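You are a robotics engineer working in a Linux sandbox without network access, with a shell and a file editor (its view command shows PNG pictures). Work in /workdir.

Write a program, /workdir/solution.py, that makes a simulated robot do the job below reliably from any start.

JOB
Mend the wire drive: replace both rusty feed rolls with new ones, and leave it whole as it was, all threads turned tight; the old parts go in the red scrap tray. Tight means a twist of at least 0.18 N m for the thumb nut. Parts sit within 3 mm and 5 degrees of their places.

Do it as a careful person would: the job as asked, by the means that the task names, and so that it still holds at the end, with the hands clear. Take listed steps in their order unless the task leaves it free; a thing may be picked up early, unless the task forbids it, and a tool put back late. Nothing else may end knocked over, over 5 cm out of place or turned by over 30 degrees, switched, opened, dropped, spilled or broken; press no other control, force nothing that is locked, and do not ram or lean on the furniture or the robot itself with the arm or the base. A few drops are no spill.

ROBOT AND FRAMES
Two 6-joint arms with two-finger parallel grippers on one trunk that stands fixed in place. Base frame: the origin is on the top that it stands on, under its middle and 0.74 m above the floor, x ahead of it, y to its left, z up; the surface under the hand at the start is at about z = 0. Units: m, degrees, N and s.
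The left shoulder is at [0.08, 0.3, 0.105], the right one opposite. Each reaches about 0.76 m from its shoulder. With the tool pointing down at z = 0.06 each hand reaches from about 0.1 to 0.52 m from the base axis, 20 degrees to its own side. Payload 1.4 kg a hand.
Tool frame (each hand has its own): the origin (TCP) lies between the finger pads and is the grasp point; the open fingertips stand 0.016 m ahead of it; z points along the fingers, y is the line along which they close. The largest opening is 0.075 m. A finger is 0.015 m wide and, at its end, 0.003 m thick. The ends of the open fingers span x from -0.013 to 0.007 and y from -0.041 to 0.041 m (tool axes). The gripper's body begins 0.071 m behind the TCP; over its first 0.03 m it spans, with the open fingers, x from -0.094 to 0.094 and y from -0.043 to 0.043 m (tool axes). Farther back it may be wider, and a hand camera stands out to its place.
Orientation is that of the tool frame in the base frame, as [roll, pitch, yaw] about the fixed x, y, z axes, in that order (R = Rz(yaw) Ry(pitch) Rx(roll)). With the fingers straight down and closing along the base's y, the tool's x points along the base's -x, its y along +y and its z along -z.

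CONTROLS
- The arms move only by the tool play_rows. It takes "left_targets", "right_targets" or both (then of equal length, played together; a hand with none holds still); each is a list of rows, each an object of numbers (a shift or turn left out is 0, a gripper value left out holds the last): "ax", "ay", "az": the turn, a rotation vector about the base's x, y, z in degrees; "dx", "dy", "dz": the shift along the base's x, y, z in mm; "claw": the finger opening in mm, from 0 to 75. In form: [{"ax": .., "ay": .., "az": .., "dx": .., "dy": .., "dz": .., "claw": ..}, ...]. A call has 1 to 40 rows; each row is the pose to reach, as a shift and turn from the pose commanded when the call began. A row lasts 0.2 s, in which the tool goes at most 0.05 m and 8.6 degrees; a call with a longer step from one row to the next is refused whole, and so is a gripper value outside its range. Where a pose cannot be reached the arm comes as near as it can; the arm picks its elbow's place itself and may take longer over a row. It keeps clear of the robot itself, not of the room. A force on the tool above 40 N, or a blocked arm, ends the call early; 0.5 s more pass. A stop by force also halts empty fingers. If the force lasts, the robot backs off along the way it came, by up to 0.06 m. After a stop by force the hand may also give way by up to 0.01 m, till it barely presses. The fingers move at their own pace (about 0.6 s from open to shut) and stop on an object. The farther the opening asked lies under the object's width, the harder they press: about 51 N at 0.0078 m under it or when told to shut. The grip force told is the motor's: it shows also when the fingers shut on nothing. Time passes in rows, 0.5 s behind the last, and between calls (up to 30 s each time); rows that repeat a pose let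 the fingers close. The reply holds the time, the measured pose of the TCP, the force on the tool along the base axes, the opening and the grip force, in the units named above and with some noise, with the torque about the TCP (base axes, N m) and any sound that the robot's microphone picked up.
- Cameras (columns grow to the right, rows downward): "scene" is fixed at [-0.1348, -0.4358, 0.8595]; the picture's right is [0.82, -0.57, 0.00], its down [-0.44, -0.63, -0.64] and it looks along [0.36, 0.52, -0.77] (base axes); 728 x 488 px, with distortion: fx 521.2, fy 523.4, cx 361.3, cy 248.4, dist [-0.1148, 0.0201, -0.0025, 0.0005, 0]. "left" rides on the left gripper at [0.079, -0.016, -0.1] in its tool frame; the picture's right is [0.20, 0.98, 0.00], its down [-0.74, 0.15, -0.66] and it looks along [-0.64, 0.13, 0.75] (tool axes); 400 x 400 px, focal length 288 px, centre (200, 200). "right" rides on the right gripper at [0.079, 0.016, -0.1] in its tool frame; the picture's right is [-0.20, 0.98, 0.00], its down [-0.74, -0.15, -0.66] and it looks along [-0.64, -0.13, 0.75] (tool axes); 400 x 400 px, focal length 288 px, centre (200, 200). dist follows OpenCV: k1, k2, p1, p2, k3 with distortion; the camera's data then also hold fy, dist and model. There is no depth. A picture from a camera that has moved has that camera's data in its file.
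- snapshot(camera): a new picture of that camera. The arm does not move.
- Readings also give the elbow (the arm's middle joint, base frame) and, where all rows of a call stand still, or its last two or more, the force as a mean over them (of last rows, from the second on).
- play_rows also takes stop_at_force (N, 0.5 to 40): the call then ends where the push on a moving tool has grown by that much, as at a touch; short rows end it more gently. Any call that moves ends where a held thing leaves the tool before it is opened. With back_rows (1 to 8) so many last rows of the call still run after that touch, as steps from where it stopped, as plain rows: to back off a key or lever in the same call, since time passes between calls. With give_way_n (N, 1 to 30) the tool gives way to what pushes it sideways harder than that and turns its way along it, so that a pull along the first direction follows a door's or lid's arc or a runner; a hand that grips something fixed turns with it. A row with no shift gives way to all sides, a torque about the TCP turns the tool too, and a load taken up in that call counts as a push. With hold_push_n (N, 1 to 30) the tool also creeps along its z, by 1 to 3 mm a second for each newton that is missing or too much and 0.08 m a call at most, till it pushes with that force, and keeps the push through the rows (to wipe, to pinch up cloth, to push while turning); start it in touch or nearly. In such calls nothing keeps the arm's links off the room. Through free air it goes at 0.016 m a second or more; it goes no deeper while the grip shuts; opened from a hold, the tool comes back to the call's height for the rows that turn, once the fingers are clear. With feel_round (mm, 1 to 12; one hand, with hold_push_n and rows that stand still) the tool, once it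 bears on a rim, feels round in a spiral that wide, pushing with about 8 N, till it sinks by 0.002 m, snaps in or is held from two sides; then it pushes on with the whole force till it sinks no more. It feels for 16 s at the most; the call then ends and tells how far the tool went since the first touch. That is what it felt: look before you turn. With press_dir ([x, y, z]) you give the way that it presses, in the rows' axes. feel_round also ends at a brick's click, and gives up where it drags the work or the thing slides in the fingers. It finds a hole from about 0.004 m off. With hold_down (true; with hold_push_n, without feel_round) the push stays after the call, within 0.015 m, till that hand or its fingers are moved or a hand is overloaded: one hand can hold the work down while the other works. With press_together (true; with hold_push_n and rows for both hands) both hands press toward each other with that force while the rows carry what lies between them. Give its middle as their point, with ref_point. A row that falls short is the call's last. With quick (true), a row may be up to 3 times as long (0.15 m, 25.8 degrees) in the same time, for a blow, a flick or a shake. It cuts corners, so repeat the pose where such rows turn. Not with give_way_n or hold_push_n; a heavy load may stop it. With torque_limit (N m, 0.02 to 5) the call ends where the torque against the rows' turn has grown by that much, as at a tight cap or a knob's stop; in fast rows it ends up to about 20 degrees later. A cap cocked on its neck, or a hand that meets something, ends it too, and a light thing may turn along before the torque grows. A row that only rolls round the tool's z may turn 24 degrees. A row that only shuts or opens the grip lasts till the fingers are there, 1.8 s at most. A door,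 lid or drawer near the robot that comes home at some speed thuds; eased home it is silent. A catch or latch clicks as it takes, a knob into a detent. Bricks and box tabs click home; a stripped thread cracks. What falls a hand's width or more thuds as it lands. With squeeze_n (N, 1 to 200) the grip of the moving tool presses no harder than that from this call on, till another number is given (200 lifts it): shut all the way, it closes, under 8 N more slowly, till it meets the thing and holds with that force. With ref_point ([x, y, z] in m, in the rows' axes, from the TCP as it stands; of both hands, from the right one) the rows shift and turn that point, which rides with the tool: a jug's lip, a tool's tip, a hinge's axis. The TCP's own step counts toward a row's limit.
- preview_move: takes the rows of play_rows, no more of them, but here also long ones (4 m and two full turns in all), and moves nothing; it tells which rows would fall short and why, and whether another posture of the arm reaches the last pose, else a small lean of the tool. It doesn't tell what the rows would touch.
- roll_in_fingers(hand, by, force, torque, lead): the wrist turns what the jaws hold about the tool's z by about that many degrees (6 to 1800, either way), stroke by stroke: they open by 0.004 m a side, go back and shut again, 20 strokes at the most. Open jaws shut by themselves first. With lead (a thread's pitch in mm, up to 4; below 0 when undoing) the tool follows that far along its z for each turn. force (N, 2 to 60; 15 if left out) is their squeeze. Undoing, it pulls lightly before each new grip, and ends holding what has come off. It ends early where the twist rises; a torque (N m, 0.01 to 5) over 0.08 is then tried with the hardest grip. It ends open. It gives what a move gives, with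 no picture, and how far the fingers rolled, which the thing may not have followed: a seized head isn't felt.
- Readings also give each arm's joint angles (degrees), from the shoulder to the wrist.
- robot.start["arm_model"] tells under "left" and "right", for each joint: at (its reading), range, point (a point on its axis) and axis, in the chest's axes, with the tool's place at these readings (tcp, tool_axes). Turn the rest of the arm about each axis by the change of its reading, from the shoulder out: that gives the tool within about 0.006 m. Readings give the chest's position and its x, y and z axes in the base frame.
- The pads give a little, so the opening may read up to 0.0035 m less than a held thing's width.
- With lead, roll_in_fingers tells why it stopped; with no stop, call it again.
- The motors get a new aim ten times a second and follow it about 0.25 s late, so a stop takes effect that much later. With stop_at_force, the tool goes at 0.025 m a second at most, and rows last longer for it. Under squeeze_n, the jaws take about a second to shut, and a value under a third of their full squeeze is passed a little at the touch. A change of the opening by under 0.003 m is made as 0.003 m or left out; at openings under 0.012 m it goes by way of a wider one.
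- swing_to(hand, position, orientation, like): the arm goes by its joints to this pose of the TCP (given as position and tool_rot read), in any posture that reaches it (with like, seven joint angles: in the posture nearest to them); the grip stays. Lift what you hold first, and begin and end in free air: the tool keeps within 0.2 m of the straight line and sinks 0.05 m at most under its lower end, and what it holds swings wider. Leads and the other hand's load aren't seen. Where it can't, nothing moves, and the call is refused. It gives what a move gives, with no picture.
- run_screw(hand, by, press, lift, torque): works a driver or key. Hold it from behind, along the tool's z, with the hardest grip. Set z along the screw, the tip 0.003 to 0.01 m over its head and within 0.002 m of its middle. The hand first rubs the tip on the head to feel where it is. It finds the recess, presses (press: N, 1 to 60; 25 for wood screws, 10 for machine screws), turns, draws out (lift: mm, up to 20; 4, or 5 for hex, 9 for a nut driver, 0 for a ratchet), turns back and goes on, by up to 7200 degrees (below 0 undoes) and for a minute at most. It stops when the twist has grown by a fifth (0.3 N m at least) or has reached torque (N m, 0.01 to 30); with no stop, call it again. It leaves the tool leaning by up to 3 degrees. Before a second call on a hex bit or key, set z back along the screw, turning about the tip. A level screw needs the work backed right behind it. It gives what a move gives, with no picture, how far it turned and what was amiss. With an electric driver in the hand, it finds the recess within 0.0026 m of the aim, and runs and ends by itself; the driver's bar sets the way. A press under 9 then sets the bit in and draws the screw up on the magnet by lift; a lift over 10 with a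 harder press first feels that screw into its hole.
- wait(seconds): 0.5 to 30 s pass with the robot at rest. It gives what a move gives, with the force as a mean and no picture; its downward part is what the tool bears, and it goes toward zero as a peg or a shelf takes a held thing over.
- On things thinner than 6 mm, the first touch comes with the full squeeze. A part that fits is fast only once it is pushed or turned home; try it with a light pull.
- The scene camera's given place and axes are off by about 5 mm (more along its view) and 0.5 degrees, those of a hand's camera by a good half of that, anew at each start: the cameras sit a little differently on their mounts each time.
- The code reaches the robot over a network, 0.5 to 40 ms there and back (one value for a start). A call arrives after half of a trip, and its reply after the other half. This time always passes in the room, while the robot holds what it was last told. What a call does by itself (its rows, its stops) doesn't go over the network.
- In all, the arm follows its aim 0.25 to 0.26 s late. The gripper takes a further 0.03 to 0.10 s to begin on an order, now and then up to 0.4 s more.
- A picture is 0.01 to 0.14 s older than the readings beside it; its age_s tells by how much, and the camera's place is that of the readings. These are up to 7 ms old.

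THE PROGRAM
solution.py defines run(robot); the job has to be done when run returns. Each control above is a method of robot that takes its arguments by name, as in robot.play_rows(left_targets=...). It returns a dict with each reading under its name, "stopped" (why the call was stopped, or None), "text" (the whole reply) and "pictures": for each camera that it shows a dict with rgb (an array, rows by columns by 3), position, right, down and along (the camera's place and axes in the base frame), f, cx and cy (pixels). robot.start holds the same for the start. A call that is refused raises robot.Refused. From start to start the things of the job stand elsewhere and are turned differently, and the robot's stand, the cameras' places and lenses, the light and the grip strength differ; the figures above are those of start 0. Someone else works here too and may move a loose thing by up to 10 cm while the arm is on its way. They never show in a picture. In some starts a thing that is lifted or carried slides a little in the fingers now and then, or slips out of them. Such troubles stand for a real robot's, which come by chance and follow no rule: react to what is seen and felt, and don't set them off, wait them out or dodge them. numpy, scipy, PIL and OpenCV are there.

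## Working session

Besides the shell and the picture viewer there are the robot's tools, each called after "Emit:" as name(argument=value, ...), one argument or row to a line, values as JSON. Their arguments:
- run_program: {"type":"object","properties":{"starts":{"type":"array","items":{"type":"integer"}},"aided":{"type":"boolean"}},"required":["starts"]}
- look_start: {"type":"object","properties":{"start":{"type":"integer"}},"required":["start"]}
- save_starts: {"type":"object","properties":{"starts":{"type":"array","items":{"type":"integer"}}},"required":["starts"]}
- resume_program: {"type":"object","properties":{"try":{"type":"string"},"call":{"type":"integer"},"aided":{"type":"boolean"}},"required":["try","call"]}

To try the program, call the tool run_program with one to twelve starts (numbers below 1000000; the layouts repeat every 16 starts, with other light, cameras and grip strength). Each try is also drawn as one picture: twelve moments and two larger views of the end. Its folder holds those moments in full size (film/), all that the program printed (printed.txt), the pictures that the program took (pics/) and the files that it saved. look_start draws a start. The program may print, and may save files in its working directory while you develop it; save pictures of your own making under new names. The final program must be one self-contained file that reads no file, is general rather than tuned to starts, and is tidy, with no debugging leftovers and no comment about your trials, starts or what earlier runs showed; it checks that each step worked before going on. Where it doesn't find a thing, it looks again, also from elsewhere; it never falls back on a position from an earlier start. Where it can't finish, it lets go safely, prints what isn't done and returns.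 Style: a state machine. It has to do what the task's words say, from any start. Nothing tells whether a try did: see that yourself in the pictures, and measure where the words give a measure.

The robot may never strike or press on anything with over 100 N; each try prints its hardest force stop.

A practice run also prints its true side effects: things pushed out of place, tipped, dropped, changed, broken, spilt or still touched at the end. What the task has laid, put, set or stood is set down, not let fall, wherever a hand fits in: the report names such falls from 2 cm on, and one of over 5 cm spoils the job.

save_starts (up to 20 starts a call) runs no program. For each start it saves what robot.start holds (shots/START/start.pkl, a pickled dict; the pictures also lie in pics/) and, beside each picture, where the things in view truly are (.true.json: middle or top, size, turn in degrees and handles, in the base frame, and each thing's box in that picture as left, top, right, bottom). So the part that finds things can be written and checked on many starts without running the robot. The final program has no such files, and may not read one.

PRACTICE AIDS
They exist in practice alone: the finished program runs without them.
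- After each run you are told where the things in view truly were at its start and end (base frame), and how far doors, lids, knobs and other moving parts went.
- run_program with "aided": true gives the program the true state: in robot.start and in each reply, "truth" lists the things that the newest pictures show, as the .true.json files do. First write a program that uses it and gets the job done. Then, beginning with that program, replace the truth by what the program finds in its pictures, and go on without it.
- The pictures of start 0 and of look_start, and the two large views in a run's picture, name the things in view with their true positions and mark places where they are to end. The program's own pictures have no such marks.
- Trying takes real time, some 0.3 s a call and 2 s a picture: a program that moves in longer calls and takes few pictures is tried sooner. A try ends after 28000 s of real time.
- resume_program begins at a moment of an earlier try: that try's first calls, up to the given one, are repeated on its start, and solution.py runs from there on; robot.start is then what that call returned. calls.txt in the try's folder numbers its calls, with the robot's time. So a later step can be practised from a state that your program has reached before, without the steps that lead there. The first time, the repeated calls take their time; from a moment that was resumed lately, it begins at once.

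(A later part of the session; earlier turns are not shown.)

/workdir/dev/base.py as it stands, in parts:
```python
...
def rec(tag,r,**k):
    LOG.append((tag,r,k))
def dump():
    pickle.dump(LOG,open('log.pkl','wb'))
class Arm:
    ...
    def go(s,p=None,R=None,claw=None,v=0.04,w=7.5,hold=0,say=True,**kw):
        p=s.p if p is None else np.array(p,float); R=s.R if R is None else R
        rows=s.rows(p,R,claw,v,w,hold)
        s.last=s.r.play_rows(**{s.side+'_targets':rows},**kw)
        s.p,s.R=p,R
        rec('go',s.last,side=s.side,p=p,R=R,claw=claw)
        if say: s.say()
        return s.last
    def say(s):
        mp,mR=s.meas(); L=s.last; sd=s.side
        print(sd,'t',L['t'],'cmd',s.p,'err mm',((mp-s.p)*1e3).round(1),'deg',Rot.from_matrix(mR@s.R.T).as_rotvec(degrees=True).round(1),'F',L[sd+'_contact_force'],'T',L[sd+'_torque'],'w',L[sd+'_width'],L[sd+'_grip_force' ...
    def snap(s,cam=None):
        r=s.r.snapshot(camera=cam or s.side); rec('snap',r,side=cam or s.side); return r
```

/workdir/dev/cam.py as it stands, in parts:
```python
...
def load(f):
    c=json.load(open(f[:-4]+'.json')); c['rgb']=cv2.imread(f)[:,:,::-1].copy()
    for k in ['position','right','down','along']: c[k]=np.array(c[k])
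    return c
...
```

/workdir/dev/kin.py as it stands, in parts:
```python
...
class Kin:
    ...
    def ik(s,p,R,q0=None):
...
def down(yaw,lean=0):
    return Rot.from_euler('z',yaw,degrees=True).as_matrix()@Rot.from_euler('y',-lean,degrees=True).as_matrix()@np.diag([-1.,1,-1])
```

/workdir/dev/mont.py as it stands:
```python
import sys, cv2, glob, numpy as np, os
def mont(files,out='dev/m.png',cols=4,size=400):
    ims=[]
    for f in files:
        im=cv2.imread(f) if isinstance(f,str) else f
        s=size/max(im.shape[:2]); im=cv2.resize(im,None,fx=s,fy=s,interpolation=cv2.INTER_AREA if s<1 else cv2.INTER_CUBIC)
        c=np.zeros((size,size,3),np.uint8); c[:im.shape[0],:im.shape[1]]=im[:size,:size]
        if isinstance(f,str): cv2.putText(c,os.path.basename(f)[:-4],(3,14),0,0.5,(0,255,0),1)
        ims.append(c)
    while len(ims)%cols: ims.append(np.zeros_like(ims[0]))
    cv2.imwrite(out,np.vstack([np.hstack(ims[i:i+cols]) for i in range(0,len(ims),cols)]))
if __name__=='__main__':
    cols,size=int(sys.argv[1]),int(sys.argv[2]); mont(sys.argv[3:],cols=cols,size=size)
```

Emit:
run_program(
  starts=[0],
  aided=true,
)

```text
start 0: the program ran to its end; ended at 26 s after 28 calls; force stops 0; side effects: none; picture: runs/003_start0/film.png
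truly, at the start (base frame, m): new feed roll middle [0.147, -0.223, 0.006], turned -41.0 degrees; new feed roll middle [0.163, -0.049, 0.006], turned 6.0 degrees; roll guard middle [0.238, 0.0, 0.111], turned -90.0 degrees; scrap top [0.32, 0.3, 0.004], turned -90.0 degrees; red scrap tray middle [0.32, 0.3, 0.015], turned -90.0 degrees; peg board middle [0.25, -0.27, 0.01], turned -90.0 degrees; leaflet middle [0.625, 0.11, 0.133], turned -100.0 degrees
truly, at the end (base frame, m): new feed roll middle [0.147, -0.223, 0.006], turned -41.0 degrees; new feed roll middle [0.163, -0.049, 0.006], turned 6.0 degrees; thumb nut middle [0.254, 0.033, 0.111], turned -90.0 degrees; thumb nut middle [0.254, -0.033, 0.111], turned -90.0 degrees; roll guard middle [0.192, 0.167, 0.033], turned 0.0 degrees; rusty feed roll middle [0.254, 0.033, 0.096], turned -90.0 degrees; rusty feed roll middle [0.254, -0.033, 0.096], turned -90.0 degrees; scrap top [0.32, 0.3, 0.004], turned -90.0 degrees; peg board middle [0.25, -0.27, 0.01], turned -90.0 degrees; red scrap tray middle [0.32, 0.3, 0.015], turned -90.0 degrees; leaflet middle [0.625, 0.11, 0.133], turned -100.0 degrees
] T [-0.06, 0.03, -0.09] w 0.0155 50.6 q [47.2, -15.1, 0.0, 99.4, 82.3, 96.6, 26.2] stop None
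left t 21.1 cmd [0.2  0.17 0.09] err mm [-0.1  1.6  1.1] deg [ 0.2  0.3 -0.3] F [1.7, -0.8, 1.3] T [0.06, 0.11, -0.08] w 0.0155 50.8 q [42.6, -21.1, 0.0, 128.4, 61.9, 100.0, 41.3] stop None
    {'name': 'roll guard', 'centre': [0.195, 0.168, 0.058], 'size': [0.176, 0.072, 0.066], 'yaw': -1.0, 'tilt': 3, 'foot_top_z': [0.02, 0.096]}
left t 23.5 cmd [0.2  0.17 0.06] err mm [-0.4  0.9  9.5] deg [ 0.1  0.3 -0.1] F [-0.6, 0.5, -0.1] T [0.0, 0.02, -0.02] w 0.0152 50.7 q [42.8, -20.6, 0.0, 133.0, 56.8, 99.9, 41.7] stop stopped in row 10 (left hand): the force on the tool changed by as much as was asked; the commanded pose now lies on the row's line, as far along as the tool got
t: 23.5
left_position: [0.1996, 0.1709, 0.0695]
left_tool_rot: [179.9, 14.7, 179.9]
left_contact_force: [-0.6, 0.5, -0.1]
left_torque: [0.0, 0.02, -0.02]
left_width: 0.0152
left_grip_force: 50.7
left_joint angles: [42.8, -20.6, 0.0, 133.0, 56.8, 99.9, 41.7]
left_elbow: [0.0069, 0.349, 0.3519]
right_position: [0.3986, -0.2965, 0.1178]
right_tool_rot: [179.8, -1.8, -179.7]
right_contact_force: [0.2, 0.0, -0.3]
right_torque: [-0.02, 0.02, 0.01]
right_width: 0.075
right_grip_force: 0.0
right_joint angles: [0.5, 26.6, 0.0, 73.6, 81.6, 89.8, 0.2]
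right_elbow: [0.1979, -0.2988, 0.3411]
left joints allow a turn about the tool's z of: [180.0, -80.0]
chest position: [-0.0001, 0.0002, 0.105]
chest axes: [[1.0, 0.0, 0.0], [0.0, 1.0, 0.0], [0.0, 0.0, 1.0]]
stopped in row 10 (left hand): the force on the tool changed by as much as was asked; the commanded pose now lies on the row's line, as far along as the tool got
    {'name': 'roll guard', 'centre': [0.194, 0.168, 0.037], 'size': [0.176, 0.072, 0.066], 'yaw': -1.0, 'tilt': 2, 'foot_top_z': [0.0, 0.074]}
left t 24.9 cmd [0.2  0.17 0.06] err mm [0.1 0.1 9.7] deg [-0.1  0.2 -0.1] F [-0.1, 0.1, 0.4] T [-0.01, 0.02, -0.03] w 0.0503 0.1 q [42.8, -20.6, 0.0, 133.0, 56.5, 99.9, 41.7] stop None
    {'name': 'roll guard', 'centre': [0.192, 0.167, 0.033], 'size': [0.176, 0.072, 0.066], 'yaw': 0.0, 'tilt': 0, 'foot_top_z': [0.0, 0.066]}
left t 25.8 cmd [0.2001 0.1701 0.1297] err mm [-0.5  0.3 -0.3] deg [-0.1 -0.1 -0. ] F [-0.4, 4.3, -5.0] T [-0.08, -0.01, -0.06] w 0.0503 0.1 q [42.8, -21.3, 0.0, 119.7, 70.3, 99.9, 41.7] stop None
    {'name': 'roll guard', 'centre': [0.192, 0.167, 0.033], 'size': [0.176, 0.072, 0.066], 'yaw': 0.0, 'tilt': 0, 'foot_top_z': [0.0, 0.066]}
```

```bash
cd /workdir; head -32 runs/003_start0/printed.txt | cut -c1-260; python3 dev/mont.py 4 380 $(ls runs/003_start0/pics/*.png | tail -n +4)
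```

```text
left t 1.1 cmd [0.36 0.3  0.2 ] err mm [ 0.  -1.  -0.7] deg [-0.  -0.2 -0.2] F [3.6, 0.5, 4.0] T [-0.04, 0.07, -0.02] w 0.075 0.1 q [0.2, -0.8, 0.0, 88.2, 72.4, 90.0, -0.1] stop None
left t 4.3 cmd [0.238 0.    0.19 ] err mm [ 0.6 -0.2 -0.2] deg [-0.1  0.1  0.2] F [-2.5, 4.1, -5.0] T [-0.07, -0.13, 0.05] w 0.075 0.1 q [59.1, 15.7, 0.0, 70.8, 80.5, 82.3, -29.8] stop None
left t 5.8 cmd [0.238 0.    0.147] err mm [ 0.  -0.7 -1.3] deg [0.3 0.3 0.2] F [1.0, 0.8, -1.6] T [0.04, 0.05, -0.03] w 0.04 0.1 q [59.3, 13.9, 0.0, 83.3, 70.1, 82.4, -29.6] stop None
left t 7.5 cmd [0.238 0.    0.147] err mm [ 1.2 -0.5 -1.7] deg [ 0.3  0.  -0. ] F [2.5, -2.9, 0.5] T [0.23, 0.4, 0.01] w 0.0155 50.9 q [59.2, 13.9, 0.0, 83.5, 70.0, 82.6, -29.9] stop None
left t 8.7 cmd [0.238 0.    0.15 ] err mm [ 1.3 -0.4 -4.6] deg [ 0.3  0.  -0. ] F [-0.3, 0.4, -2.6] T [0.19, 0.43, -0.03] w 0.0155 50.8 q [59.2, 13.9, 0.0, 83.4, 70.0, 82.5, -30.0] stop None
    {'name': 'roll guard', 'centre': [0.238, 0.0, 0.111], 'size': [0.176, 0.072, 0.066], 'yaw': -90.0, 'tilt': 0, 'foot_top_z': [0.078, 0.144]}
[]
left t 9.8 cmd [0.238 0.    0.153] err mm [ 1.3 -0.4 -7.4] deg [0.6 0.3 0.1] F [0.3, 0.5, -5.0] T [-0.21, 0.3, 0.09] w 0.0155 51.1 q [59.2, 14.2, 0.0, 82.9, 70.5, 82.5, -29.8] stop None
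    {'name': 'roll guard', 'centre': [0.238, 0.0, 0.111], 'size': [0.176, 0.072, 0.066], 'yaw': -90.0, 'tilt': 0, 'foot_top_z': [0.078, 0.144]}
[]
left t 10.9 cmd [0.238 0.    0.156] err mm [  1.3  -0.4 -10.3] deg [0.9 0.5 0.3] F [-0.6, 2.5, -6.9] T [-0.29, 0.2, 0.06] w 0.0155 50.6 q [59.1, 14.7, 0.0, 82.3, 71.1, 82.5, -29.7] stop None
    {'name': 'roll guard', 'centre': [0.238, 0.0, 0.111], 'size': [0.176, 0.072, 0.066], 'yaw': -90.0, 'tilt': 0, 'foot_top_z': [0.078, 0.144]}
[]
left t 12.0 cmd [0.238 0.    0.16 ] err mm [ 1.3 -0.  -5.3] deg [0.8 0.6 0.3] F [0.3, -0.8, -2.0] T [-0.02, 0.0, 0.03] w 0.0155 50.9 q [59.0, 14.7, 0.0, 80.2, 73.0, 82.3, -29.7] stop None
    {'name': 'roll guard', 'centre': [0.238, 0.0, 0.12], 'size': [0.176, 0.072, 0.066], 'yaw': -90.0, 'tilt': 1, 'foot_top_z': [0.087, 0.154]}
['heard: pop']
left t 13.1 cmd [0.238 0.    0.165] err mm [ 0.6 -0.1 -4.4] deg [0.6 0.5 0.2] F [-0.7, 0.3, -2.2] T [-0.03, -0.04, 0.0] w 0.0155 50.5 q [59.1, 14.7, 0.0, 78.9, 74.2, 82.3, -29.8] stop None
    {'name': 'roll guard', 'centre': [0.238, 0.0, 0.126], 'size': [0.176, 0.072, 0.066], 'yaw': -90.0, 'tilt': 1, 'foot_top_z': [0.092, 0.16]}
[]
left t 14.8 cmd [0.238 0.    0.175] err mm [ 0.5  0.4 -0.6] deg [0.2 0.2 0.1] F [0.4, -0.5, 0.4] T [0.0, 0.02, -0.02] w 0.0155 50.8 q [59.1, 14.7, 0.0, 75.7, 76.9, 82.3, -29.9] stop None
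    {'name': 'roll guard', 'centre': [0.237, 0.0, 0.14], 'size': [0.176, 0.072, 0.066], 'yaw': -90.0, 'tilt': 1, 'foot_top_z': [0.105, 0.175]}
[]
left t 16.7 cmd [0.238 0.    0.19 ] err mm [-0.1  0.5 -1. ] deg [0.2 0.2 0. ] F [-1.4, 1.4, -0.9] T [-0.02, 0.02, 0.0] w 0.0155 51.2 q [59.2, 15.6, 0.0, 71.1, 80.6, 82.3, -29.9] stop None
    {'name': 'roll guard', 'centre': [0.237, 0.0, 0.155], 'size': [0.176, 0.072, 0.066], 'yaw': -90.0, 'tilt': 1, 'foot_top_z': [0.12, 0.19]}
[]
left t 17.4 cmd [0.238 0.    0.2  ] err mm [ 0.   0.3 -1.1] deg [ 0.1  0.2 -0.1] F [-2.2, 3.5, -4.6] T [-0.06, -0.03, -0.01] w 0.0155 50.6 q [59.2, 16.4, 0.0, 67.6, 83.2, 82.3, -29.9] stop None
left t 19.9 cmd [0.2  0.15 0.2 ] err mm [ 0.3 -1.8  0. ] deg [-0.1  0.2 -0.3] F [2.0, -3.2, 2.4] T [-0.06, 0.03, -0.09] w 0.0155 50.6 q [47.2, -15.1, 0.0, 99.4, 82.3, 96.6, 26.2] stop None
left t 21.1 cmd [0.2  0.17 0.09] err mm [-0.1  1.6  1.1] deg [ 0.2  0.3 -0.3] F [1.7, -0.8, 1.3] T [0.06, 0.11, -0.08] w 0.0155 50.8 q [42.6, -21.1, 0.0, 128.4, 61.9, 100.0, 41.3] stop None
    {'name': 'roll guard', 'centre': [0.195, 0.168, 0.058], 'size': [0.176, 0.072, 0.066], 'yaw': -1.0, 'tilt': 3, 'foot_top_z': [0.02, 0.096]}
left t 23.5 cmd [0.2  0.17 0.06] err mm [-0.4  0.9  9.5] deg [ 0.1  0.3 -0.1] F [-0.6, 0.5, -0.1] T [0.0, 0.02, -0.02] w 0.0152 50.7 q [42.8, -20.6, 0.0, 133.0, 56.8, 99.9, 41.7] stop stopped in row 10 (left hand): the force on the tool changed by as much as w
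t: 23.5
left_position: [0.1996, 0.1709, 0.0695]
```

View /workdir/dev/m.png

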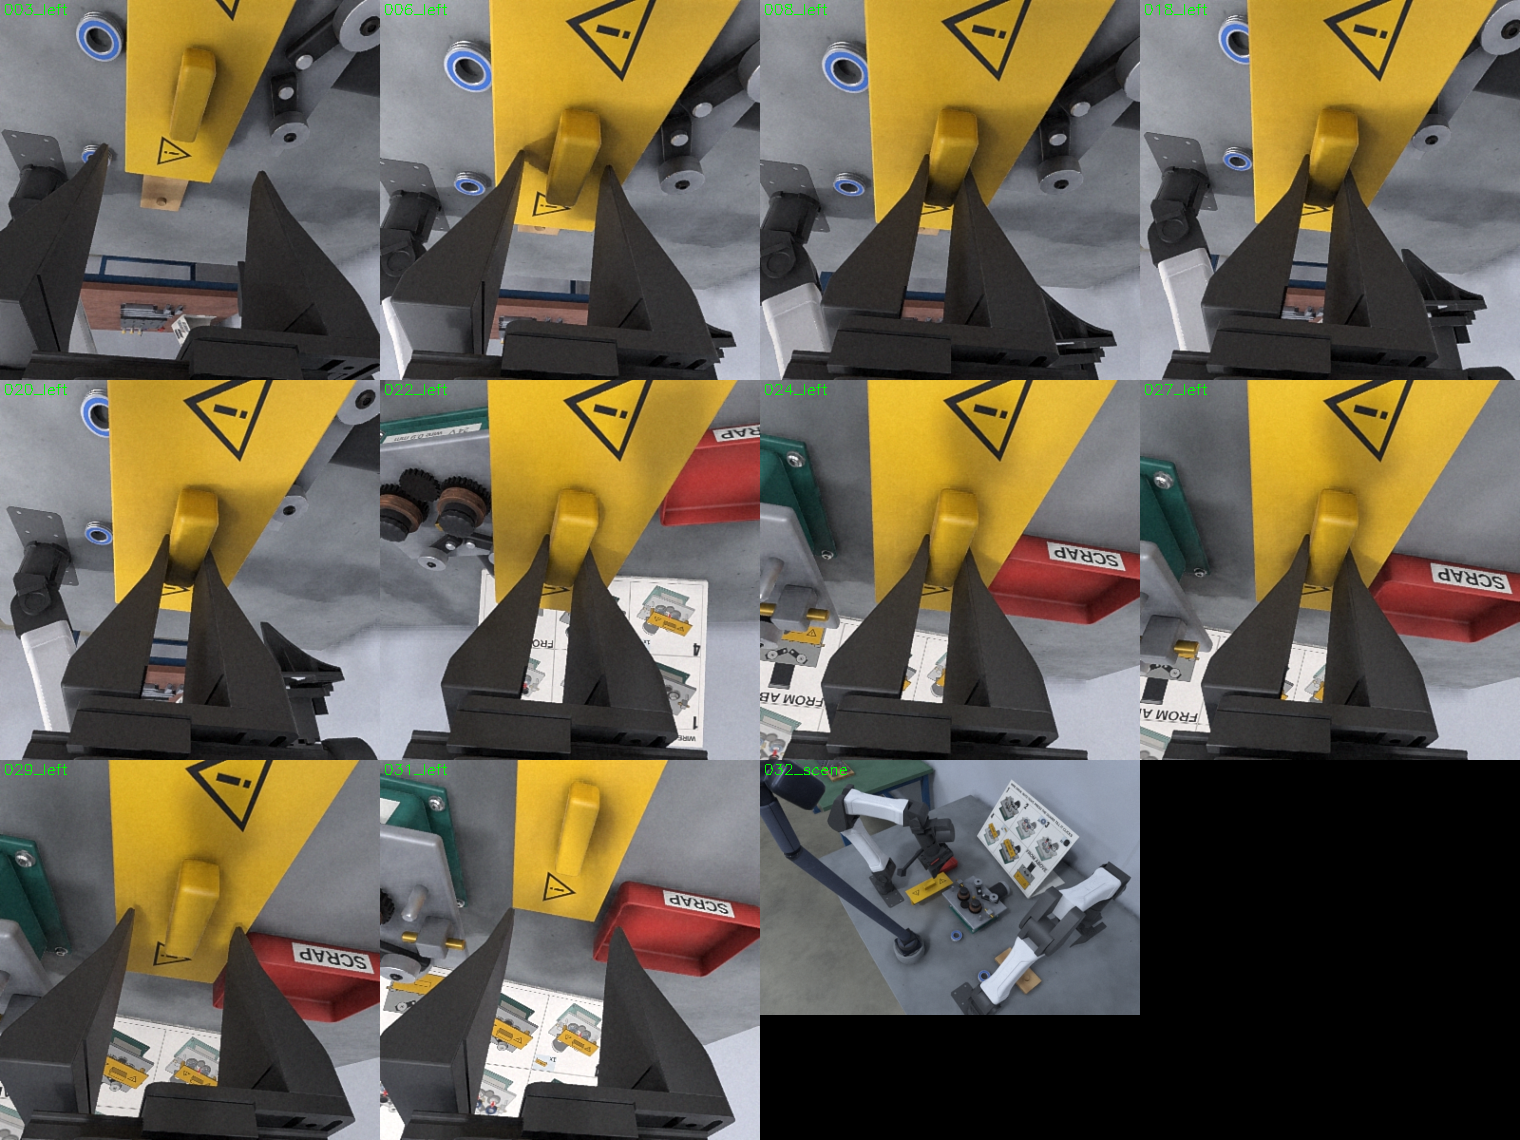

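```bash
cd /workdir; tail -3 runs/003_start0/calls.txt; cat > dev/e3.py <<'E'
def run(robot):
    rec('start',robot.start)
    R=Arm(robot,'right'); L=Arm(robot,'left')
    for A,sg in ((L,1),(R,-1)):
        k=Kin(pickle.load(open('/workdir/shots/0/start.pkl','rb'))['arm_model'][A.side],np.array([0,0,0.105]))
        A.go(A.p+[0,0,0.04],down(0,15))
        for x,y,z,yaw,lean in [(0.254,0.033,0.15,-54,0),(0.254,0.033,0.15,0,0),(0.254,0.033,0.15,40,0),(0.254,0.033,0.15,-100,0),(0.254,0.033,0.145,-150,0),
                (0.254,0.0,0.145,-90,0),(0.254,0.06,0.17,-54,5),(0.29,0.05,0.17,-30,8),(0.30,0.0,0.17,0,12),(0.25,0.07,0.2,-70,15),(0.22,0.1,0.2,-54,15),(0.2,0.08,0.15,-40,25),(0.26,0.1,0.14,-100,25),(0.254,-0.033,0.145,-80,10)]:
            p=np.array([x,y*sg,z]); Rm=down(yaw*sg,0); az=np.arctan2(p[1]-0.3*sg,p[0]-0.06)
            Rm=Rot.from_rotvec(-np.radians(lean)*np.array([-np.sin(az),np.cos(az),0])).as_matrix()@Rm
            q,e=k.ik(p,Rm)
            if e>1e-3: print('skip',p,yaw,lean); continue
            A.go(p,Rm,claw=75); A.snap()
        A.go([0.25,0.05*sg,0.2],down(-50*sg,20))
        A.go([0.3,0.35*sg,0.2],down(0,20))
    dump()
E
cat dev/kin.py dev/base.py dev/e3.py > solution.py
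```

```text
26 25.8 s play_rows
27 25.8 s snapshot
28 25.8 s snapshot
```

Emit:
resume_program(
  try="003_start0",
  call=26,
  aided=true,
)

```text
start 0: the program ran to its end; ended at 91 s after 62 calls; force stops 0; side effects: none; picture: runs/004_start0/film.png
truly, at the start (base frame, m): new feed roll middle [0.147, -0.223, 0.006], turned -41.0 degrees; new feed roll middle [0.163, -0.049, 0.006], turned 6.0 degrees; roll guard middle [0.238, 0.0, 0.111], turned -90.0 degrees; scrap top [0.32, 0.3, 0.004], turned -90.0 degrees; red scrap tray middle [0.32, 0.3, 0.015], turned -90.0 degrees; peg board middle [0.25, -0.27, 0.01], turned -90.0 degrees; leaflet middle [0.625, 0.11, 0.133], turned -100.0 degrees
truly, at the end (base frame, m): new feed roll middle [0.147, -0.223, 0.006], turned -41.0 degrees; new feed roll middle [0.163, -0.049, 0.006], turned 6.0 degrees; thumb nut middle [0.254, 0.033, 0.111], turned -90.0 degrees; thumb nut middle [0.254, -0.033, 0.111], turned -90.0 degrees; roll guard middle [0.192, 0.167, 0.033], turned 0.0 degrees; rusty feed roll middle [0.254, 0.033, 0.096], turned -90.0 degrees; rusty feed roll middle [0.254, -0.033, 0.096], turned -90.0 degrees; scrap top [0.32, 0.3, 0.004], turned -90.0 degrees; red scrap tray middle [0.32, 0.3, 0.015], turned -90.0 degrees; peg board middle [0.25, -0.27, 0.01], turned -90.0 degrees; leaflet middle [0.625, 0.11, 0.133], turned -100.0 degrees
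.7, 90.1, 86.4] stop None
right t 69.8 cmd [ 0.254 -0.033  0.15 ] err mm [ 0.2  0.4 -1.3] deg [-0.4  0.1 -0.4] F [0.8, 0.2, 0.5] T [-0.1, 0.06, -0.06] w 0.075 0.0 q [59.0, 21.0, 0.0, 74.2, 85.2, 90.1, -40.6] stop None
right t 71.7 cmd [ 0.254 -0.033  0.145] err mm [-0.2 -0.5 -0.8] deg [-0.2  0.  -0.1] F [2.5, 1.3, -1.4] T [0.03, -0.01, -0.01] w 0.075 0.0 q [61.7, 12.6, 0.0, 86.3, 81.3, 90.1, -88.2] stop None
right t 74.2 cmd [ 0.254 -0.     0.145] err mm [-1.2  0.8  0.7] deg [ 0.3 -0.2  0.7] F [-1.5, -3.4, -1.0] T [0.06, -0.07, 0.1] w 0.075 0.1 q [60.9, 28.5, 0.0, 64.0, 87.1, 90.1, -29.8] stop None
right t 75.7 cmd [ 0.254 -0.06   0.17 ] err mm [-0.6  0.9 -0.9] deg [-0.4 -0.   0.4] F [-0.6, -1.9, -2.5] T [0.09, 0.07, 0.1] w 0.075 0.1 q [51.8, 14.5, 0.0, 77.5, 83.3, 90.3, -2.6] stop None
right t 77.0 cmd [ 0.29 -0.05  0.17] err mm [-0.9 -1.1  0.7] deg [ 0.  -0.1  0.6] F [2.6, 2.1, 3.3] T [-0.06, 0.03, 0.04] w 0.075 0.2 q [45.3, 17.9, 0.0, 72.5, 81.6, 89.7, 14.8] stop None
right t 78.6 cmd [ 0.3  -0.    0.17] err mm [ 0.8 -2.9 -0.4] deg [-0.1 -0.   0.1] F [-4.2, -4.1, -3.4] T [-0.01, -0.07, 0.0] w 0.075 0.0 q [45.8, 21.4, 0.0, 68.6, 78.1, 88.9, 45.8] stop None
right t 81.2 cmd [ 0.25 -0.07  0.2 ] err mm [ 0.3 -0.1 -0.9] deg [-0.2  0.1 -0.2] F [4.6, 4.7, 5.3] T [0.03, 0.12, -0.07] w 0.075 0.1 q [53.3, 3.6, 0.0, 83.2, 78.4, 90.8, -16.6] stop None
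right t 82.4 cmd [ 0.22 -0.1   0.2 ] err mm [-0.4  0.7 -0.7] deg [-0.1 -0.2  0.2] F [1.7, 4.0, 2.2] T [-0.08, -0.03, 0.02] w 0.075 0.1 q [52.1, -5.2, 0.0, 91.7, 78.5, 90.4, -2.2] stop None
right t 83.6 cmd [ 0.2  -0.08  0.15] err mm [ 1.6  1.  -0.4] deg [-0.5 -0.3  0. ] F [2.6, 1.4, 3.5] T [-0.13, 0.01, 0.09] w 0.075 0.0 q [54.3, -15.5, 0.0, 113.4, 57.4, 89.0, 14.3] stop None
right t 85.9 cmd [ 0.26 -0.1   0.14] err mm [-1.1  0.3 -1.3] deg [ 0.1  0.5 -0.2] F [0.5, 2.2, 0.9] T [0.02, 0.05, -0.07] w 0.075 0.0 q [53.6, -14.1, 0.0, 116.2, 53.4, 93.3, -46.8] stop None
right t 87.3 cmd [0.254 0.033 0.145] err mm [ 2.2 -1.6  0.7] deg [-0.3 -0.4  0.1] F [-3.9, -8.2, -3.9] T [0.1, -0.08, 0.1] w 0.075 0.0 q [61.8, 26.3, 0.0, 66.5, 77.3, 90.7, -18.5] stop None
right t 88.8 cmd [ 0.25 -0.05  0.2 ] err mm [1.  1.8 0.2] deg [-0.2  0.1  0.4] F [1.9, 3.1, 3.5] T [0.0, 0.03, 0.07] w 0.075 0.2 q [53.0, 3.2, 0.0, 83.9, 73.1, 91.0, 2.4] stop None
right t 90.9 cmd [ 0.3  -0.35  0.2 ] err mm [-3.2  2.   1.8] deg [-0.2  0.1 -0.1] F [-0.9, 2.4, -1.6] T [-0.03, 0.12, -0.15] w 0.075 0.0 q [-12.1, -12.6, 0.0, 97.9, 75.2, 86.1, -11.4] stop None
```

```bash
cd /workdir; python3 dev/mont.py 4 380 $(ls runs/004_start0/pics/*_left.png | tail -n 14) runs/004_start0/pics/0{7,8}*_right.png; ls runs/004_start0/pics/*.png | xargs -n1 basename | tr '\n' ' '
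```

```text
035_left.png 037_left.png 039_left.png 042_left.png 044_left.png 046_left.png 049_left.png 051_left.png 053_left.png 056_left.png 058_left.png 060_left.png 062_left.png 065_left.png 071_right.png 073_right.png 075_right.png 078_right.png 080_right.png 082_right.png 085_right.png 087_right.png 089_right.png 092_right.png 094_right.png 096_right.png 098_right.png 101_right.png 
```

View /workdir/dev/m.png

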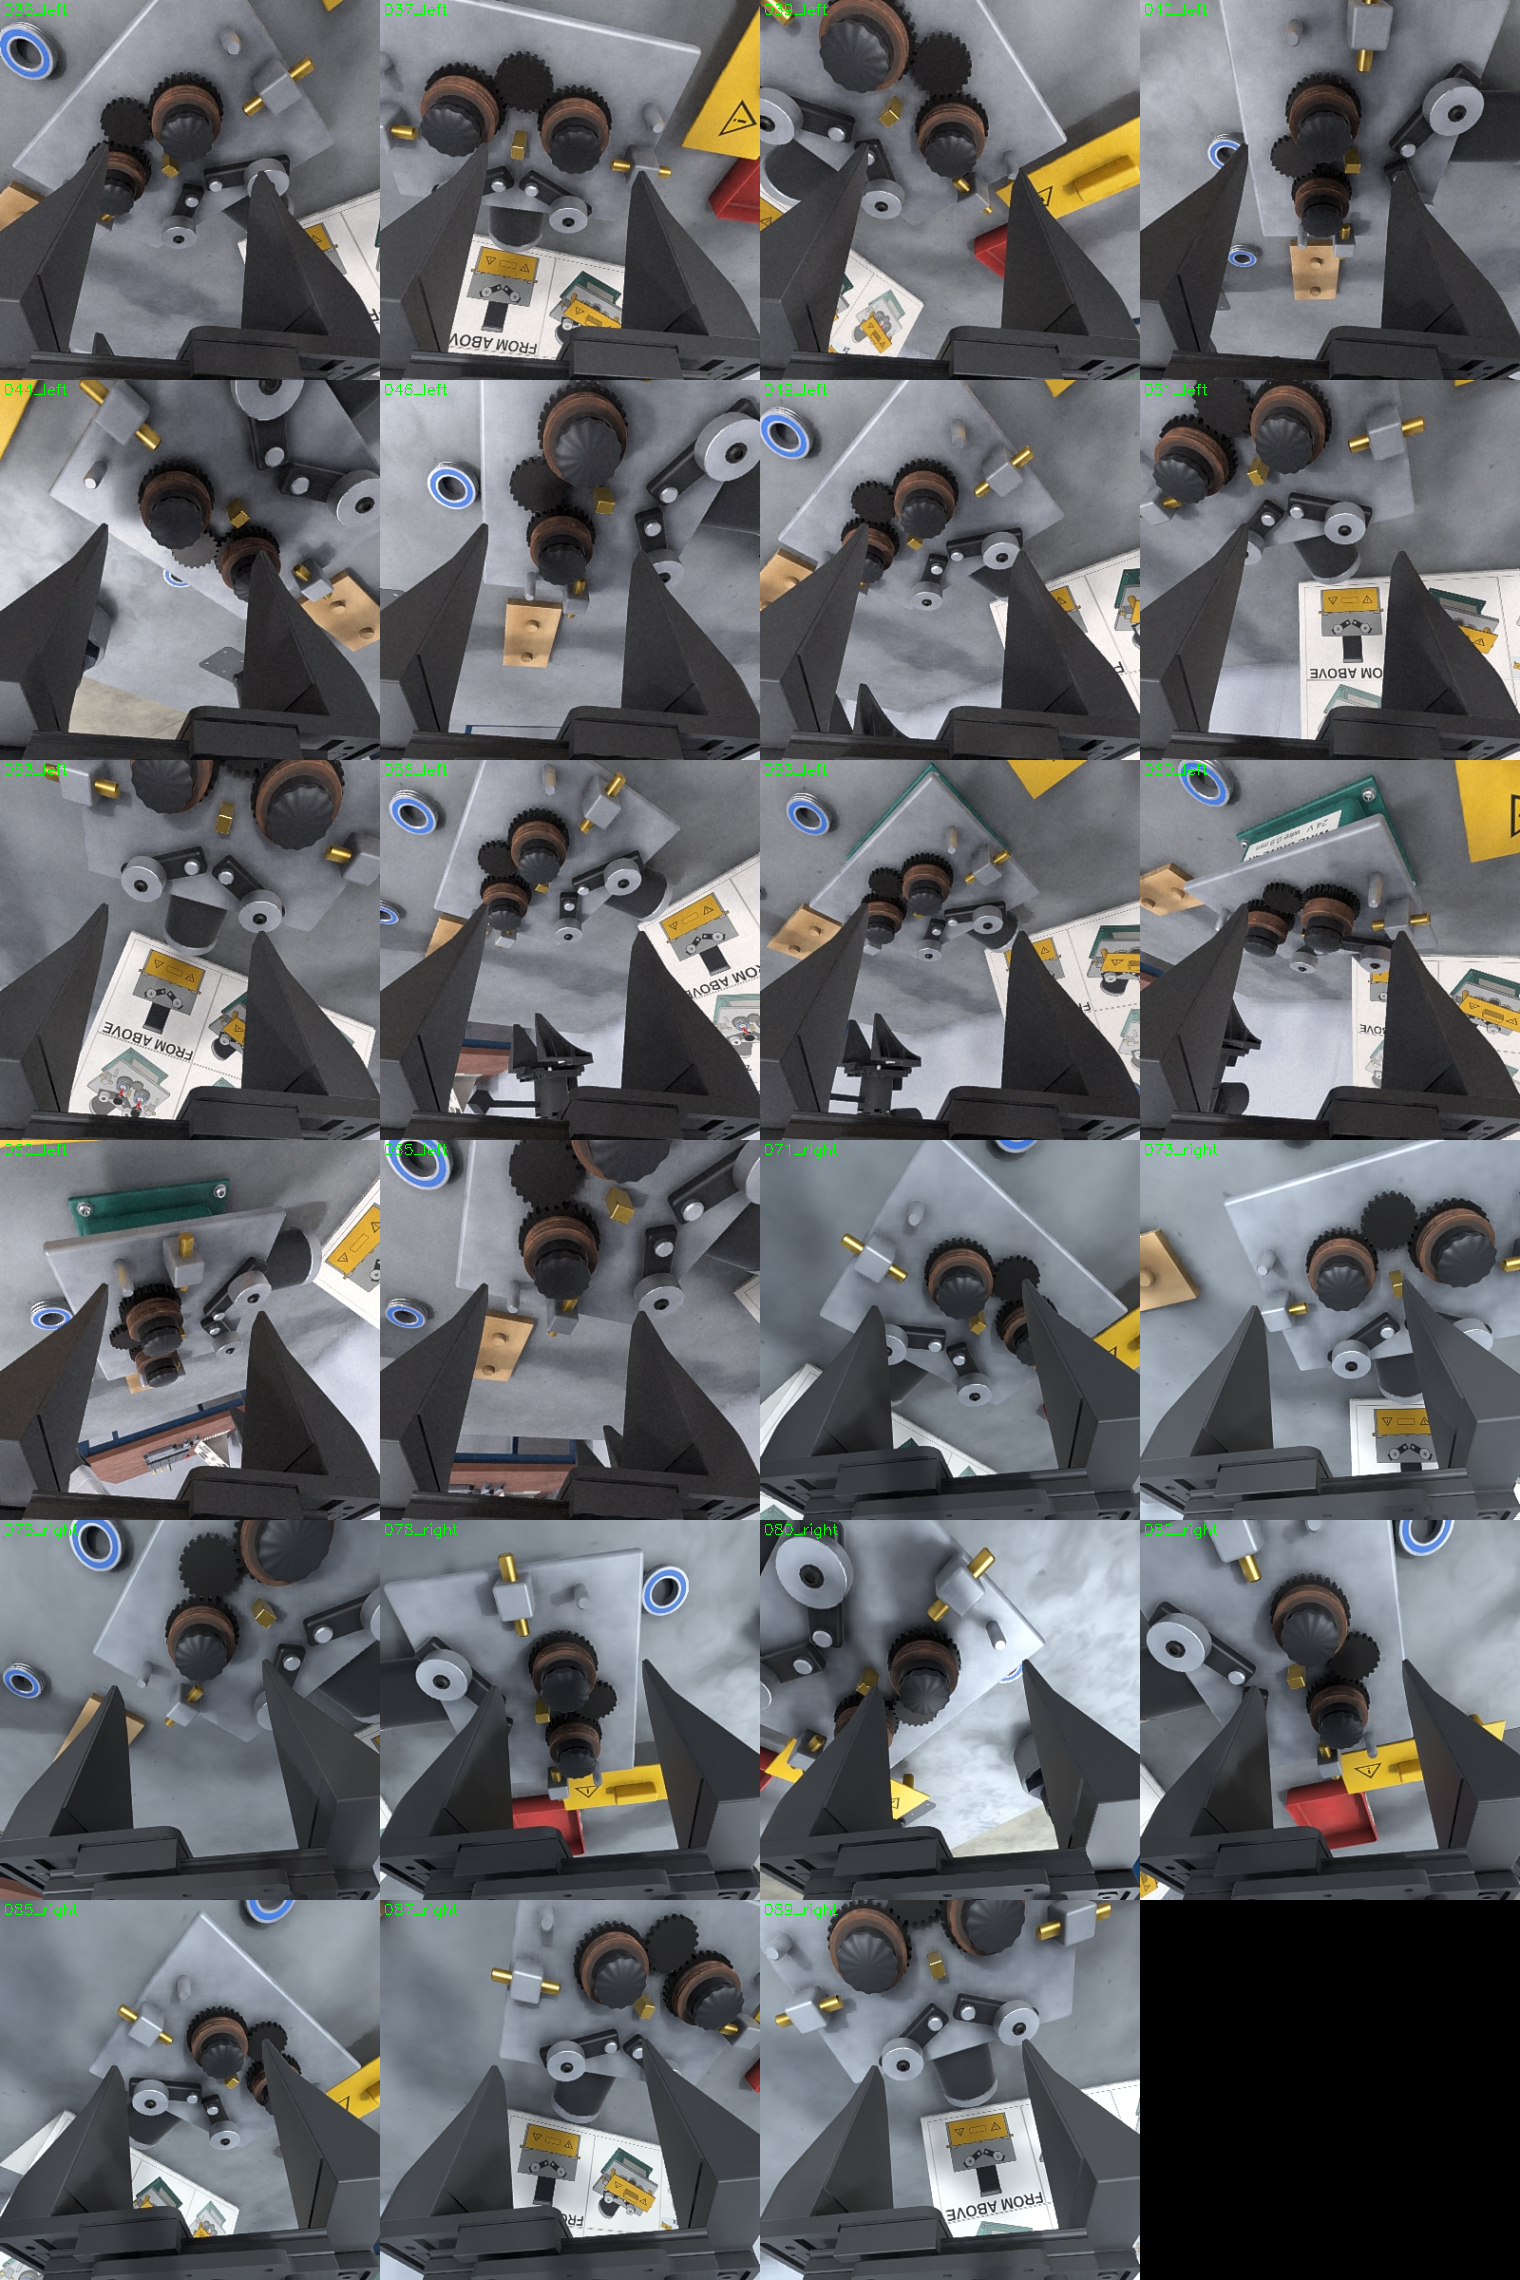

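```bash
cd /workdir; cat >> dev/base.py <<'E'
def truth(r,names=('roll guard',)):
    for t in r.get('truth',[]):
        if t['name'] in names: print('   ',t['name'],t['centre'],'yaw',t['yaw'],'tilt',t['tilt'],t['foot_top_z'])
def extra(r): print('   TXT',[l for l in r['text'].split('\n') if not l.startswith(('left_','right_','chest','t:')) and 'joints allow' not in l])
E
cat > dev/e4.py <<'E'
def run(robot):
    rec('start',robot.start)
    R=Arm(robot,'right'); L=Arm(robot,'left')
    L.go(L.p+[0,0,0.04],down(0,15))
    L.go([0.254,0.033,0.15],down(-54,0),claw=45)
    L.go([0.254,0.033,0.123],v=0.01); L.snap()
    for i in range(6):
        r=robot.roll_in_fingers(hand='left',by=-360,lead=-1.5,force=20,torque=0.5); L.last=r; L.say(); extra(r)
        truth(L.snap(),['thumb nut'])
        if r['left_grip_force']>3: break
    dump()
E
cat dev/kin.py dev/base.py dev/e4.py > solution.py
```

```text
(no output)
```

Emit:
resume_program(
  try="003_start0",
  call=26,
  aided=true,
)

```text
start 0: the program ran to its end; ended at 169 s after 8 calls; force stops 0; side effects: wd worn0 is still touched; picture: runs/005_start0/film.png
truly, at the start (base frame, m): new feed roll middle [0.147, -0.223, 0.006], turned -41.0 degrees; new feed roll middle [0.163, -0.049, 0.006], turned 6.0 degrees; roll guard middle [0.238, 0.0, 0.111], turned -90.0 degrees; scrap top [0.32, 0.3, 0.004], turned -90.0 degrees; red scrap tray middle [0.32, 0.3, 0.015], turned -90.0 degrees; peg board middle [0.25, -0.27, 0.01], turned -90.0 degrees; leaflet middle [0.625, 0.11, 0.133], turned -100.0 degrees
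truly, at the end (base frame, m): new feed roll middle [0.147, -0.223, 0.006], turned -41.0 degrees; new feed roll middle [0.163, -0.049, 0.006], turned 6.0 degrees; thumb nut middle [0.254, 0.033, 0.111], turned 12.0 degrees; thumb nut middle [0.254, -0.033, 0.111], turned -90.0 degrees; roll guard middle [0.192, 0.167, 0.033], turned 0.0 degrees; rusty feed roll middle [0.254, 0.033, 0.096], turned -92.0 degrees; rusty feed roll middle [0.254, -0.033, 0.096], turned -90.0 degrees; scrap top [0.32, 0.3, 0.004], turned -90.0 degrees; peg board middle [0.25, -0.27, 0.01], turned -90.0 degrees; red scrap tray middle [0.32, 0.3, 0.015], turned -90.0 degrees; leaflet middle [0.625, 0.11, 0.133], turned -100.0 degrees
left t 26.7 cmd [0.1996 0.1704 0.1697] err mm [-0.4  0.  -0.1] deg [-0.  -0.1 -0.1] F [-1.2, 3.9, -4.7] T [-0.1, -0.06, -0.05] w 0.0503 0.1 q [43.1, -19.8, 0.0, 109.6, 79.1, 100.2, 42.1] stop None
left t 28.8 cmd [0.254 0.033 0.15 ] err mm [0.7 1.6 1.7] deg [ 0.2 -0.4  0.6] F [-6.5, 8.5, -5.6] T [-0.06, -0.08, 0.07] w 0.0452 0.1 q [53.9, 23.4, 0.0, 70.2, 86.4, 90.4, 0.5] stop None
left t 29.9 cmd [0.254 0.033 0.123] err mm [ 1.5  0.7 -0.8] deg [ 0.5 -0.1  0.5] F [-2.7, 3.9, -2.0] T [0.08, 0.05, 0.07] w 0.0452 0.0 q [53.9, 23.2, 0.0, 77.2, 79.9, 90.4, 0.4] stop None
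left t 103.0 cmd [0.254 0.033 0.123] err mm [  3.    8.8 -15.5] deg [  1.1   0.7 126.1] F [-0.7, -0.2, -0.4] T [0.0, 0.03, 0.02] w 0.075 0.1 q [45.3, 7.2, 0.0, 101.0, 72.5, 89.2, 117.5] stop None
   TXT ['fingers rolled: -103.0', 'strokes: 5']
    thumb nut [0.254, 0.033, 0.111] yaw 12.0 tilt 0 [0.102, 0.119]
    thumb nut [0.254, -0.033, 0.111] yaw -90.0 tilt 0 [0.102, 0.119]
left t 169.2 cmd [0.254 0.033 0.123] err mm [  2.3  12.2 -19.2] deg [  1.6   1.5 126.9] F [0.5, -0.7, 1.4] T [0.04, 0.05, -0.01] w 0.041 19.4 q [44.6, 6.8, 0.0, 102.4, 71.7, 88.4, 117.5] stop the grip shut on nothing
   TXT ['fingers rolled: -2.0', 'strokes: 2', 'stopped: the grip shut on nothing']
    thumb nut [0.254, 0.033, 0.111] yaw 12.0 tilt 0 [0.102, 0.119]
    thumb nut [0.254, -0.033, 0.111] yaw -90.0 tilt 0 [0.102, 0.119]
```

```bash
cd /workdir; python3 dev/mont.py 3 400 $(ls runs/005_start0/pics/*_left.png); cat > dev/e5.py <<'E'
def run(robot):
    rec('start',robot.start)
    R=Arm(robot,'right'); L=Arm(robot,'left')
    L.go(L.p+[0,0,0.04],down(0,15))
    L.go([0.254,0.033,0.15],down(-54-60,0),claw=45)
    L.go([0.254,0.033,0.123],v=0.01); L.snap()
    z=0.123
    for i in range(9):
        L.go(claw=0,hold=1,squeeze_n=50)
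        for k in range(4 if i==0 else 1):
            r=L.go([0.254,0.033,z],down(-114+(k+1)*(30 if i==0 else 120),0),w=8); extra(r); truth(r,['thumb nut'])
        r=L.go([0.254,0.033,z+0.006],hold=1); extra(r);truth(r,['thumb nut'])
        if r['left_position'][2]>z+0.003: L.snap()
        r=L.go([0.254,0.033,z],hold=1)
        L.go(claw=45,hold=1)
        L.go(R=down(-114,0),w=20)
    dump()
E
cat dev/kin.py dev/base.py dev/e5.py > solution.py
```

```text
(no output)
```

View /workdir/dev/m.png

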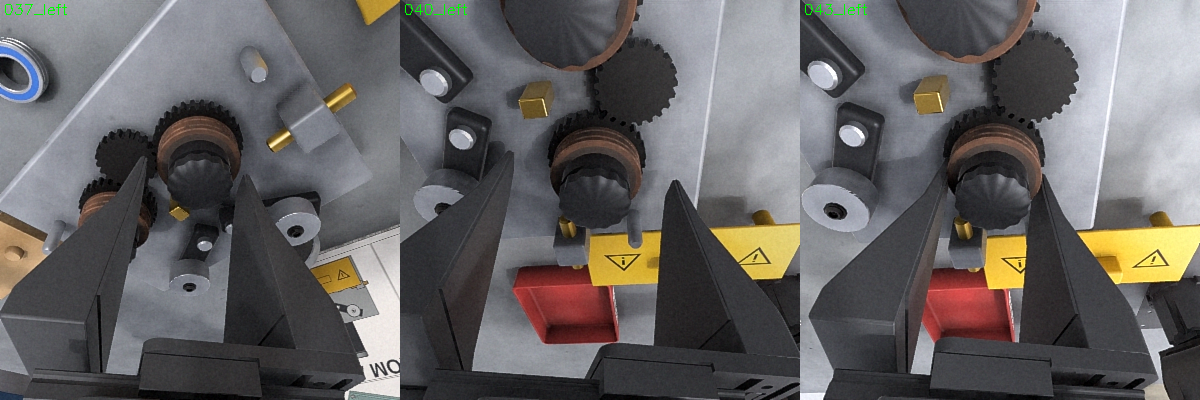

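Emit:
resume_program(
  try="003_start0",
  call=26,
  aided=true,
)

```text
start 0: the program ran to its end; ended at 121 s after 61 calls; force stops 0; side effects: none; picture: runs/006_start0/film.png
truly, at the start (base frame, m): new feed roll middle [0.147, -0.223, 0.006], turned -41.0 degrees; new feed roll middle [0.163, -0.049, 0.006], turned 6.0 degrees; roll guard middle [0.238, 0.0, 0.111], turned -90.0 degrees; scrap top [0.32, 0.3, 0.004], turned -90.0 degrees; red scrap tray middle [0.32, 0.3, 0.015], turned -90.0 degrees; peg board middle [0.25, -0.27, 0.01], turned -90.0 degrees; leaflet middle [0.625, 0.11, 0.133], turned -100.0 degrees
truly, at the end (base frame, m): new feed roll middle [0.147, -0.223, 0.006], turned -41.0 degrees; new feed roll middle [0.163, -0.049, 0.006], turned 6.0 degrees; thumb nut middle [0.254, 0.033, 0.114], turned -98.0 degrees; thumb nut middle [0.254, -0.033, 0.111], turned -90.0 degrees; roll guard middle [0.192, 0.167, 0.033], turned 0.0 degrees; rusty feed roll middle [0.254, 0.033, 0.096], turned -90.0 degrees; rusty feed roll middle [0.254, -0.033, 0.096], turned -90.0 degrees; scrap top [0.32, 0.3, 0.004], turned -90.0 degrees; peg board middle [0.25, -0.27, 0.01], turned -90.0 degrees; red scrap tray middle [0.32, 0.3, 0.015], turned -90.0 degrees; leaflet middle [0.625, 0.11, 0.133], turned -100.0 degrees
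.7, 53.3] stop None
   TXT []
    thumb nut [0.254, 0.033, 0.114] yaw 145.0 tilt 0 [0.105, 0.122]
    thumb nut [0.254, -0.033, 0.111] yaw -90.0 tilt 0 [0.102, 0.119]
left t 107.3 cmd [0.254 0.033 0.129] err mm [ 5.3  3.8 -4.8] deg [ 1.2 -1.1 -0.2] F [-0.7, 5.0, -4.7] T [-0.72, -0.26, 0.01] w 0.0275 51.1 q [47.6, 18.5, 0.0, 83.0, 78.7, 91.7, 53.3] stop None
   TXT []
    thumb nut [0.254, 0.033, 0.114] yaw 145.0 tilt 0 [0.105, 0.122]
    thumb nut [0.254, -0.033, 0.111] yaw -90.0 tilt 0 [0.102, 0.119]
left t 108.2 cmd [0.254 0.033 0.123] err mm [5.6 3.3 0.9] deg [ 1.1 -1.2 -0.2] F [3.7, 0.0, 2.2] T [-0.29, -0.09, -0.08] w 0.0275 50.6 q [47.6, 18.5, 0.0, 83.0, 78.5, 91.7, 53.3] stop None
left t 109.3 cmd [0.254 0.033 0.123] err mm [3.4 1.2 1.1] deg [ 0.7 -0.5  0. ] F [2.9, -0.7, 2.5] T [0.12, -0.03, -0.05] w 0.0455 0.0 q [47.7, 18.5, 0.0, 83.1, 78.5, 90.9, 53.7] stop None
left t 111.3 cmd [0.254 0.033 0.123] err mm [ 1.9 -0.1 -0.2] deg [0.2 0.1 0.5] F [3.5, -7.7, 1.6] T [0.0, -0.08, 0.04] w 0.0455 0.1 q [59.9, 18.6, 0.0, 83.3, 78.2, 90.0, -53.6] stop None
left t 112.4 cmd [0.254 0.033 0.123] err mm [-1.1  0.  -0.5] deg [0.3 0.3 0.2] F [1.8, -0.9, 0.4] T [0.37, 0.44, 0.05] w 0.027 50.4 q [60.2, 18.4, 0.0, 83.8, 78.2, 89.9, -53.5] stop None
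left t 116.1 cmd [0.254 0.033 0.123] err mm [5.7 3.6 1. ] deg [ 1.2 -1.3 -0.5] F [6.0, -4.6, 4.9] T [-0.02, 0.15, -0.09] w 0.0265 50.8 q [47.6, 18.4, 0.0, 83.1, 78.5, 91.8, 53.1] stop None
   TXT []
    thumb nut [0.254, 0.033, 0.114] yaw -98.0 tilt 0 [0.106, 0.123]
    thumb nut [0.254, -0.033, 0.111] yaw -90.0 tilt 0 [0.102, 0.119]
left t 117.0 cmd [0.254 0.033 0.129] err mm [ 5.3  4.  -4.9] deg [ 1.5 -1.1 -0.6] F [-0.8, 3.3, -3.7] T [-0.24, -0.12, -0.07] w 0.0265 50.8 q [47.6, 18.6, 0.0, 82.8, 78.9, 91.8, 53.1] stop None
   TXT []
    thumb nut [0.254, 0.033, 0.114] yaw -98.0 tilt 0 [0.106, 0.123]
    thumb nut [0.254, -0.033, 0.111] yaw -90.0 tilt 0 [0.102, 0.119]
left t 117.9 cmd [0.254 0.033 0.123] err mm [5.6 3.7 0.8] deg [ 1.3 -1.3 -0.5] F [2.1, -1.6, 2.0] T [0.3, 0.06, -0.09] w 0.0265 50.8 q [47.6, 18.5, 0.0, 83.1, 78.6, 91.8, 53.1] stop None
left t 119.1 cmd [0.254 0.033 0.123] err mm [2.9 1.5 1.4] deg [ 0.8 -0.6 -0.2] F [0.1, -0.4, 0.8] T [0.07, -0.05, -0.03] w 0.0445 0.1 q [47.8, 18.5, 0.0, 83.1, 78.6, 91.0, 53.5] stop None
left t 121.0 cmd [0.254 0.033 0.123] err mm [ 0.6 -0.7  0.3] deg [ 0.1 -0.1  0.3] F [3.2, -4.9, 2.6] T [0.04, 0.09, 0.06] w 0.0445 0.0 q [60.2, 18.3, 0.0, 83.7, 78.0, 90.2, -53.5] stop None
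```

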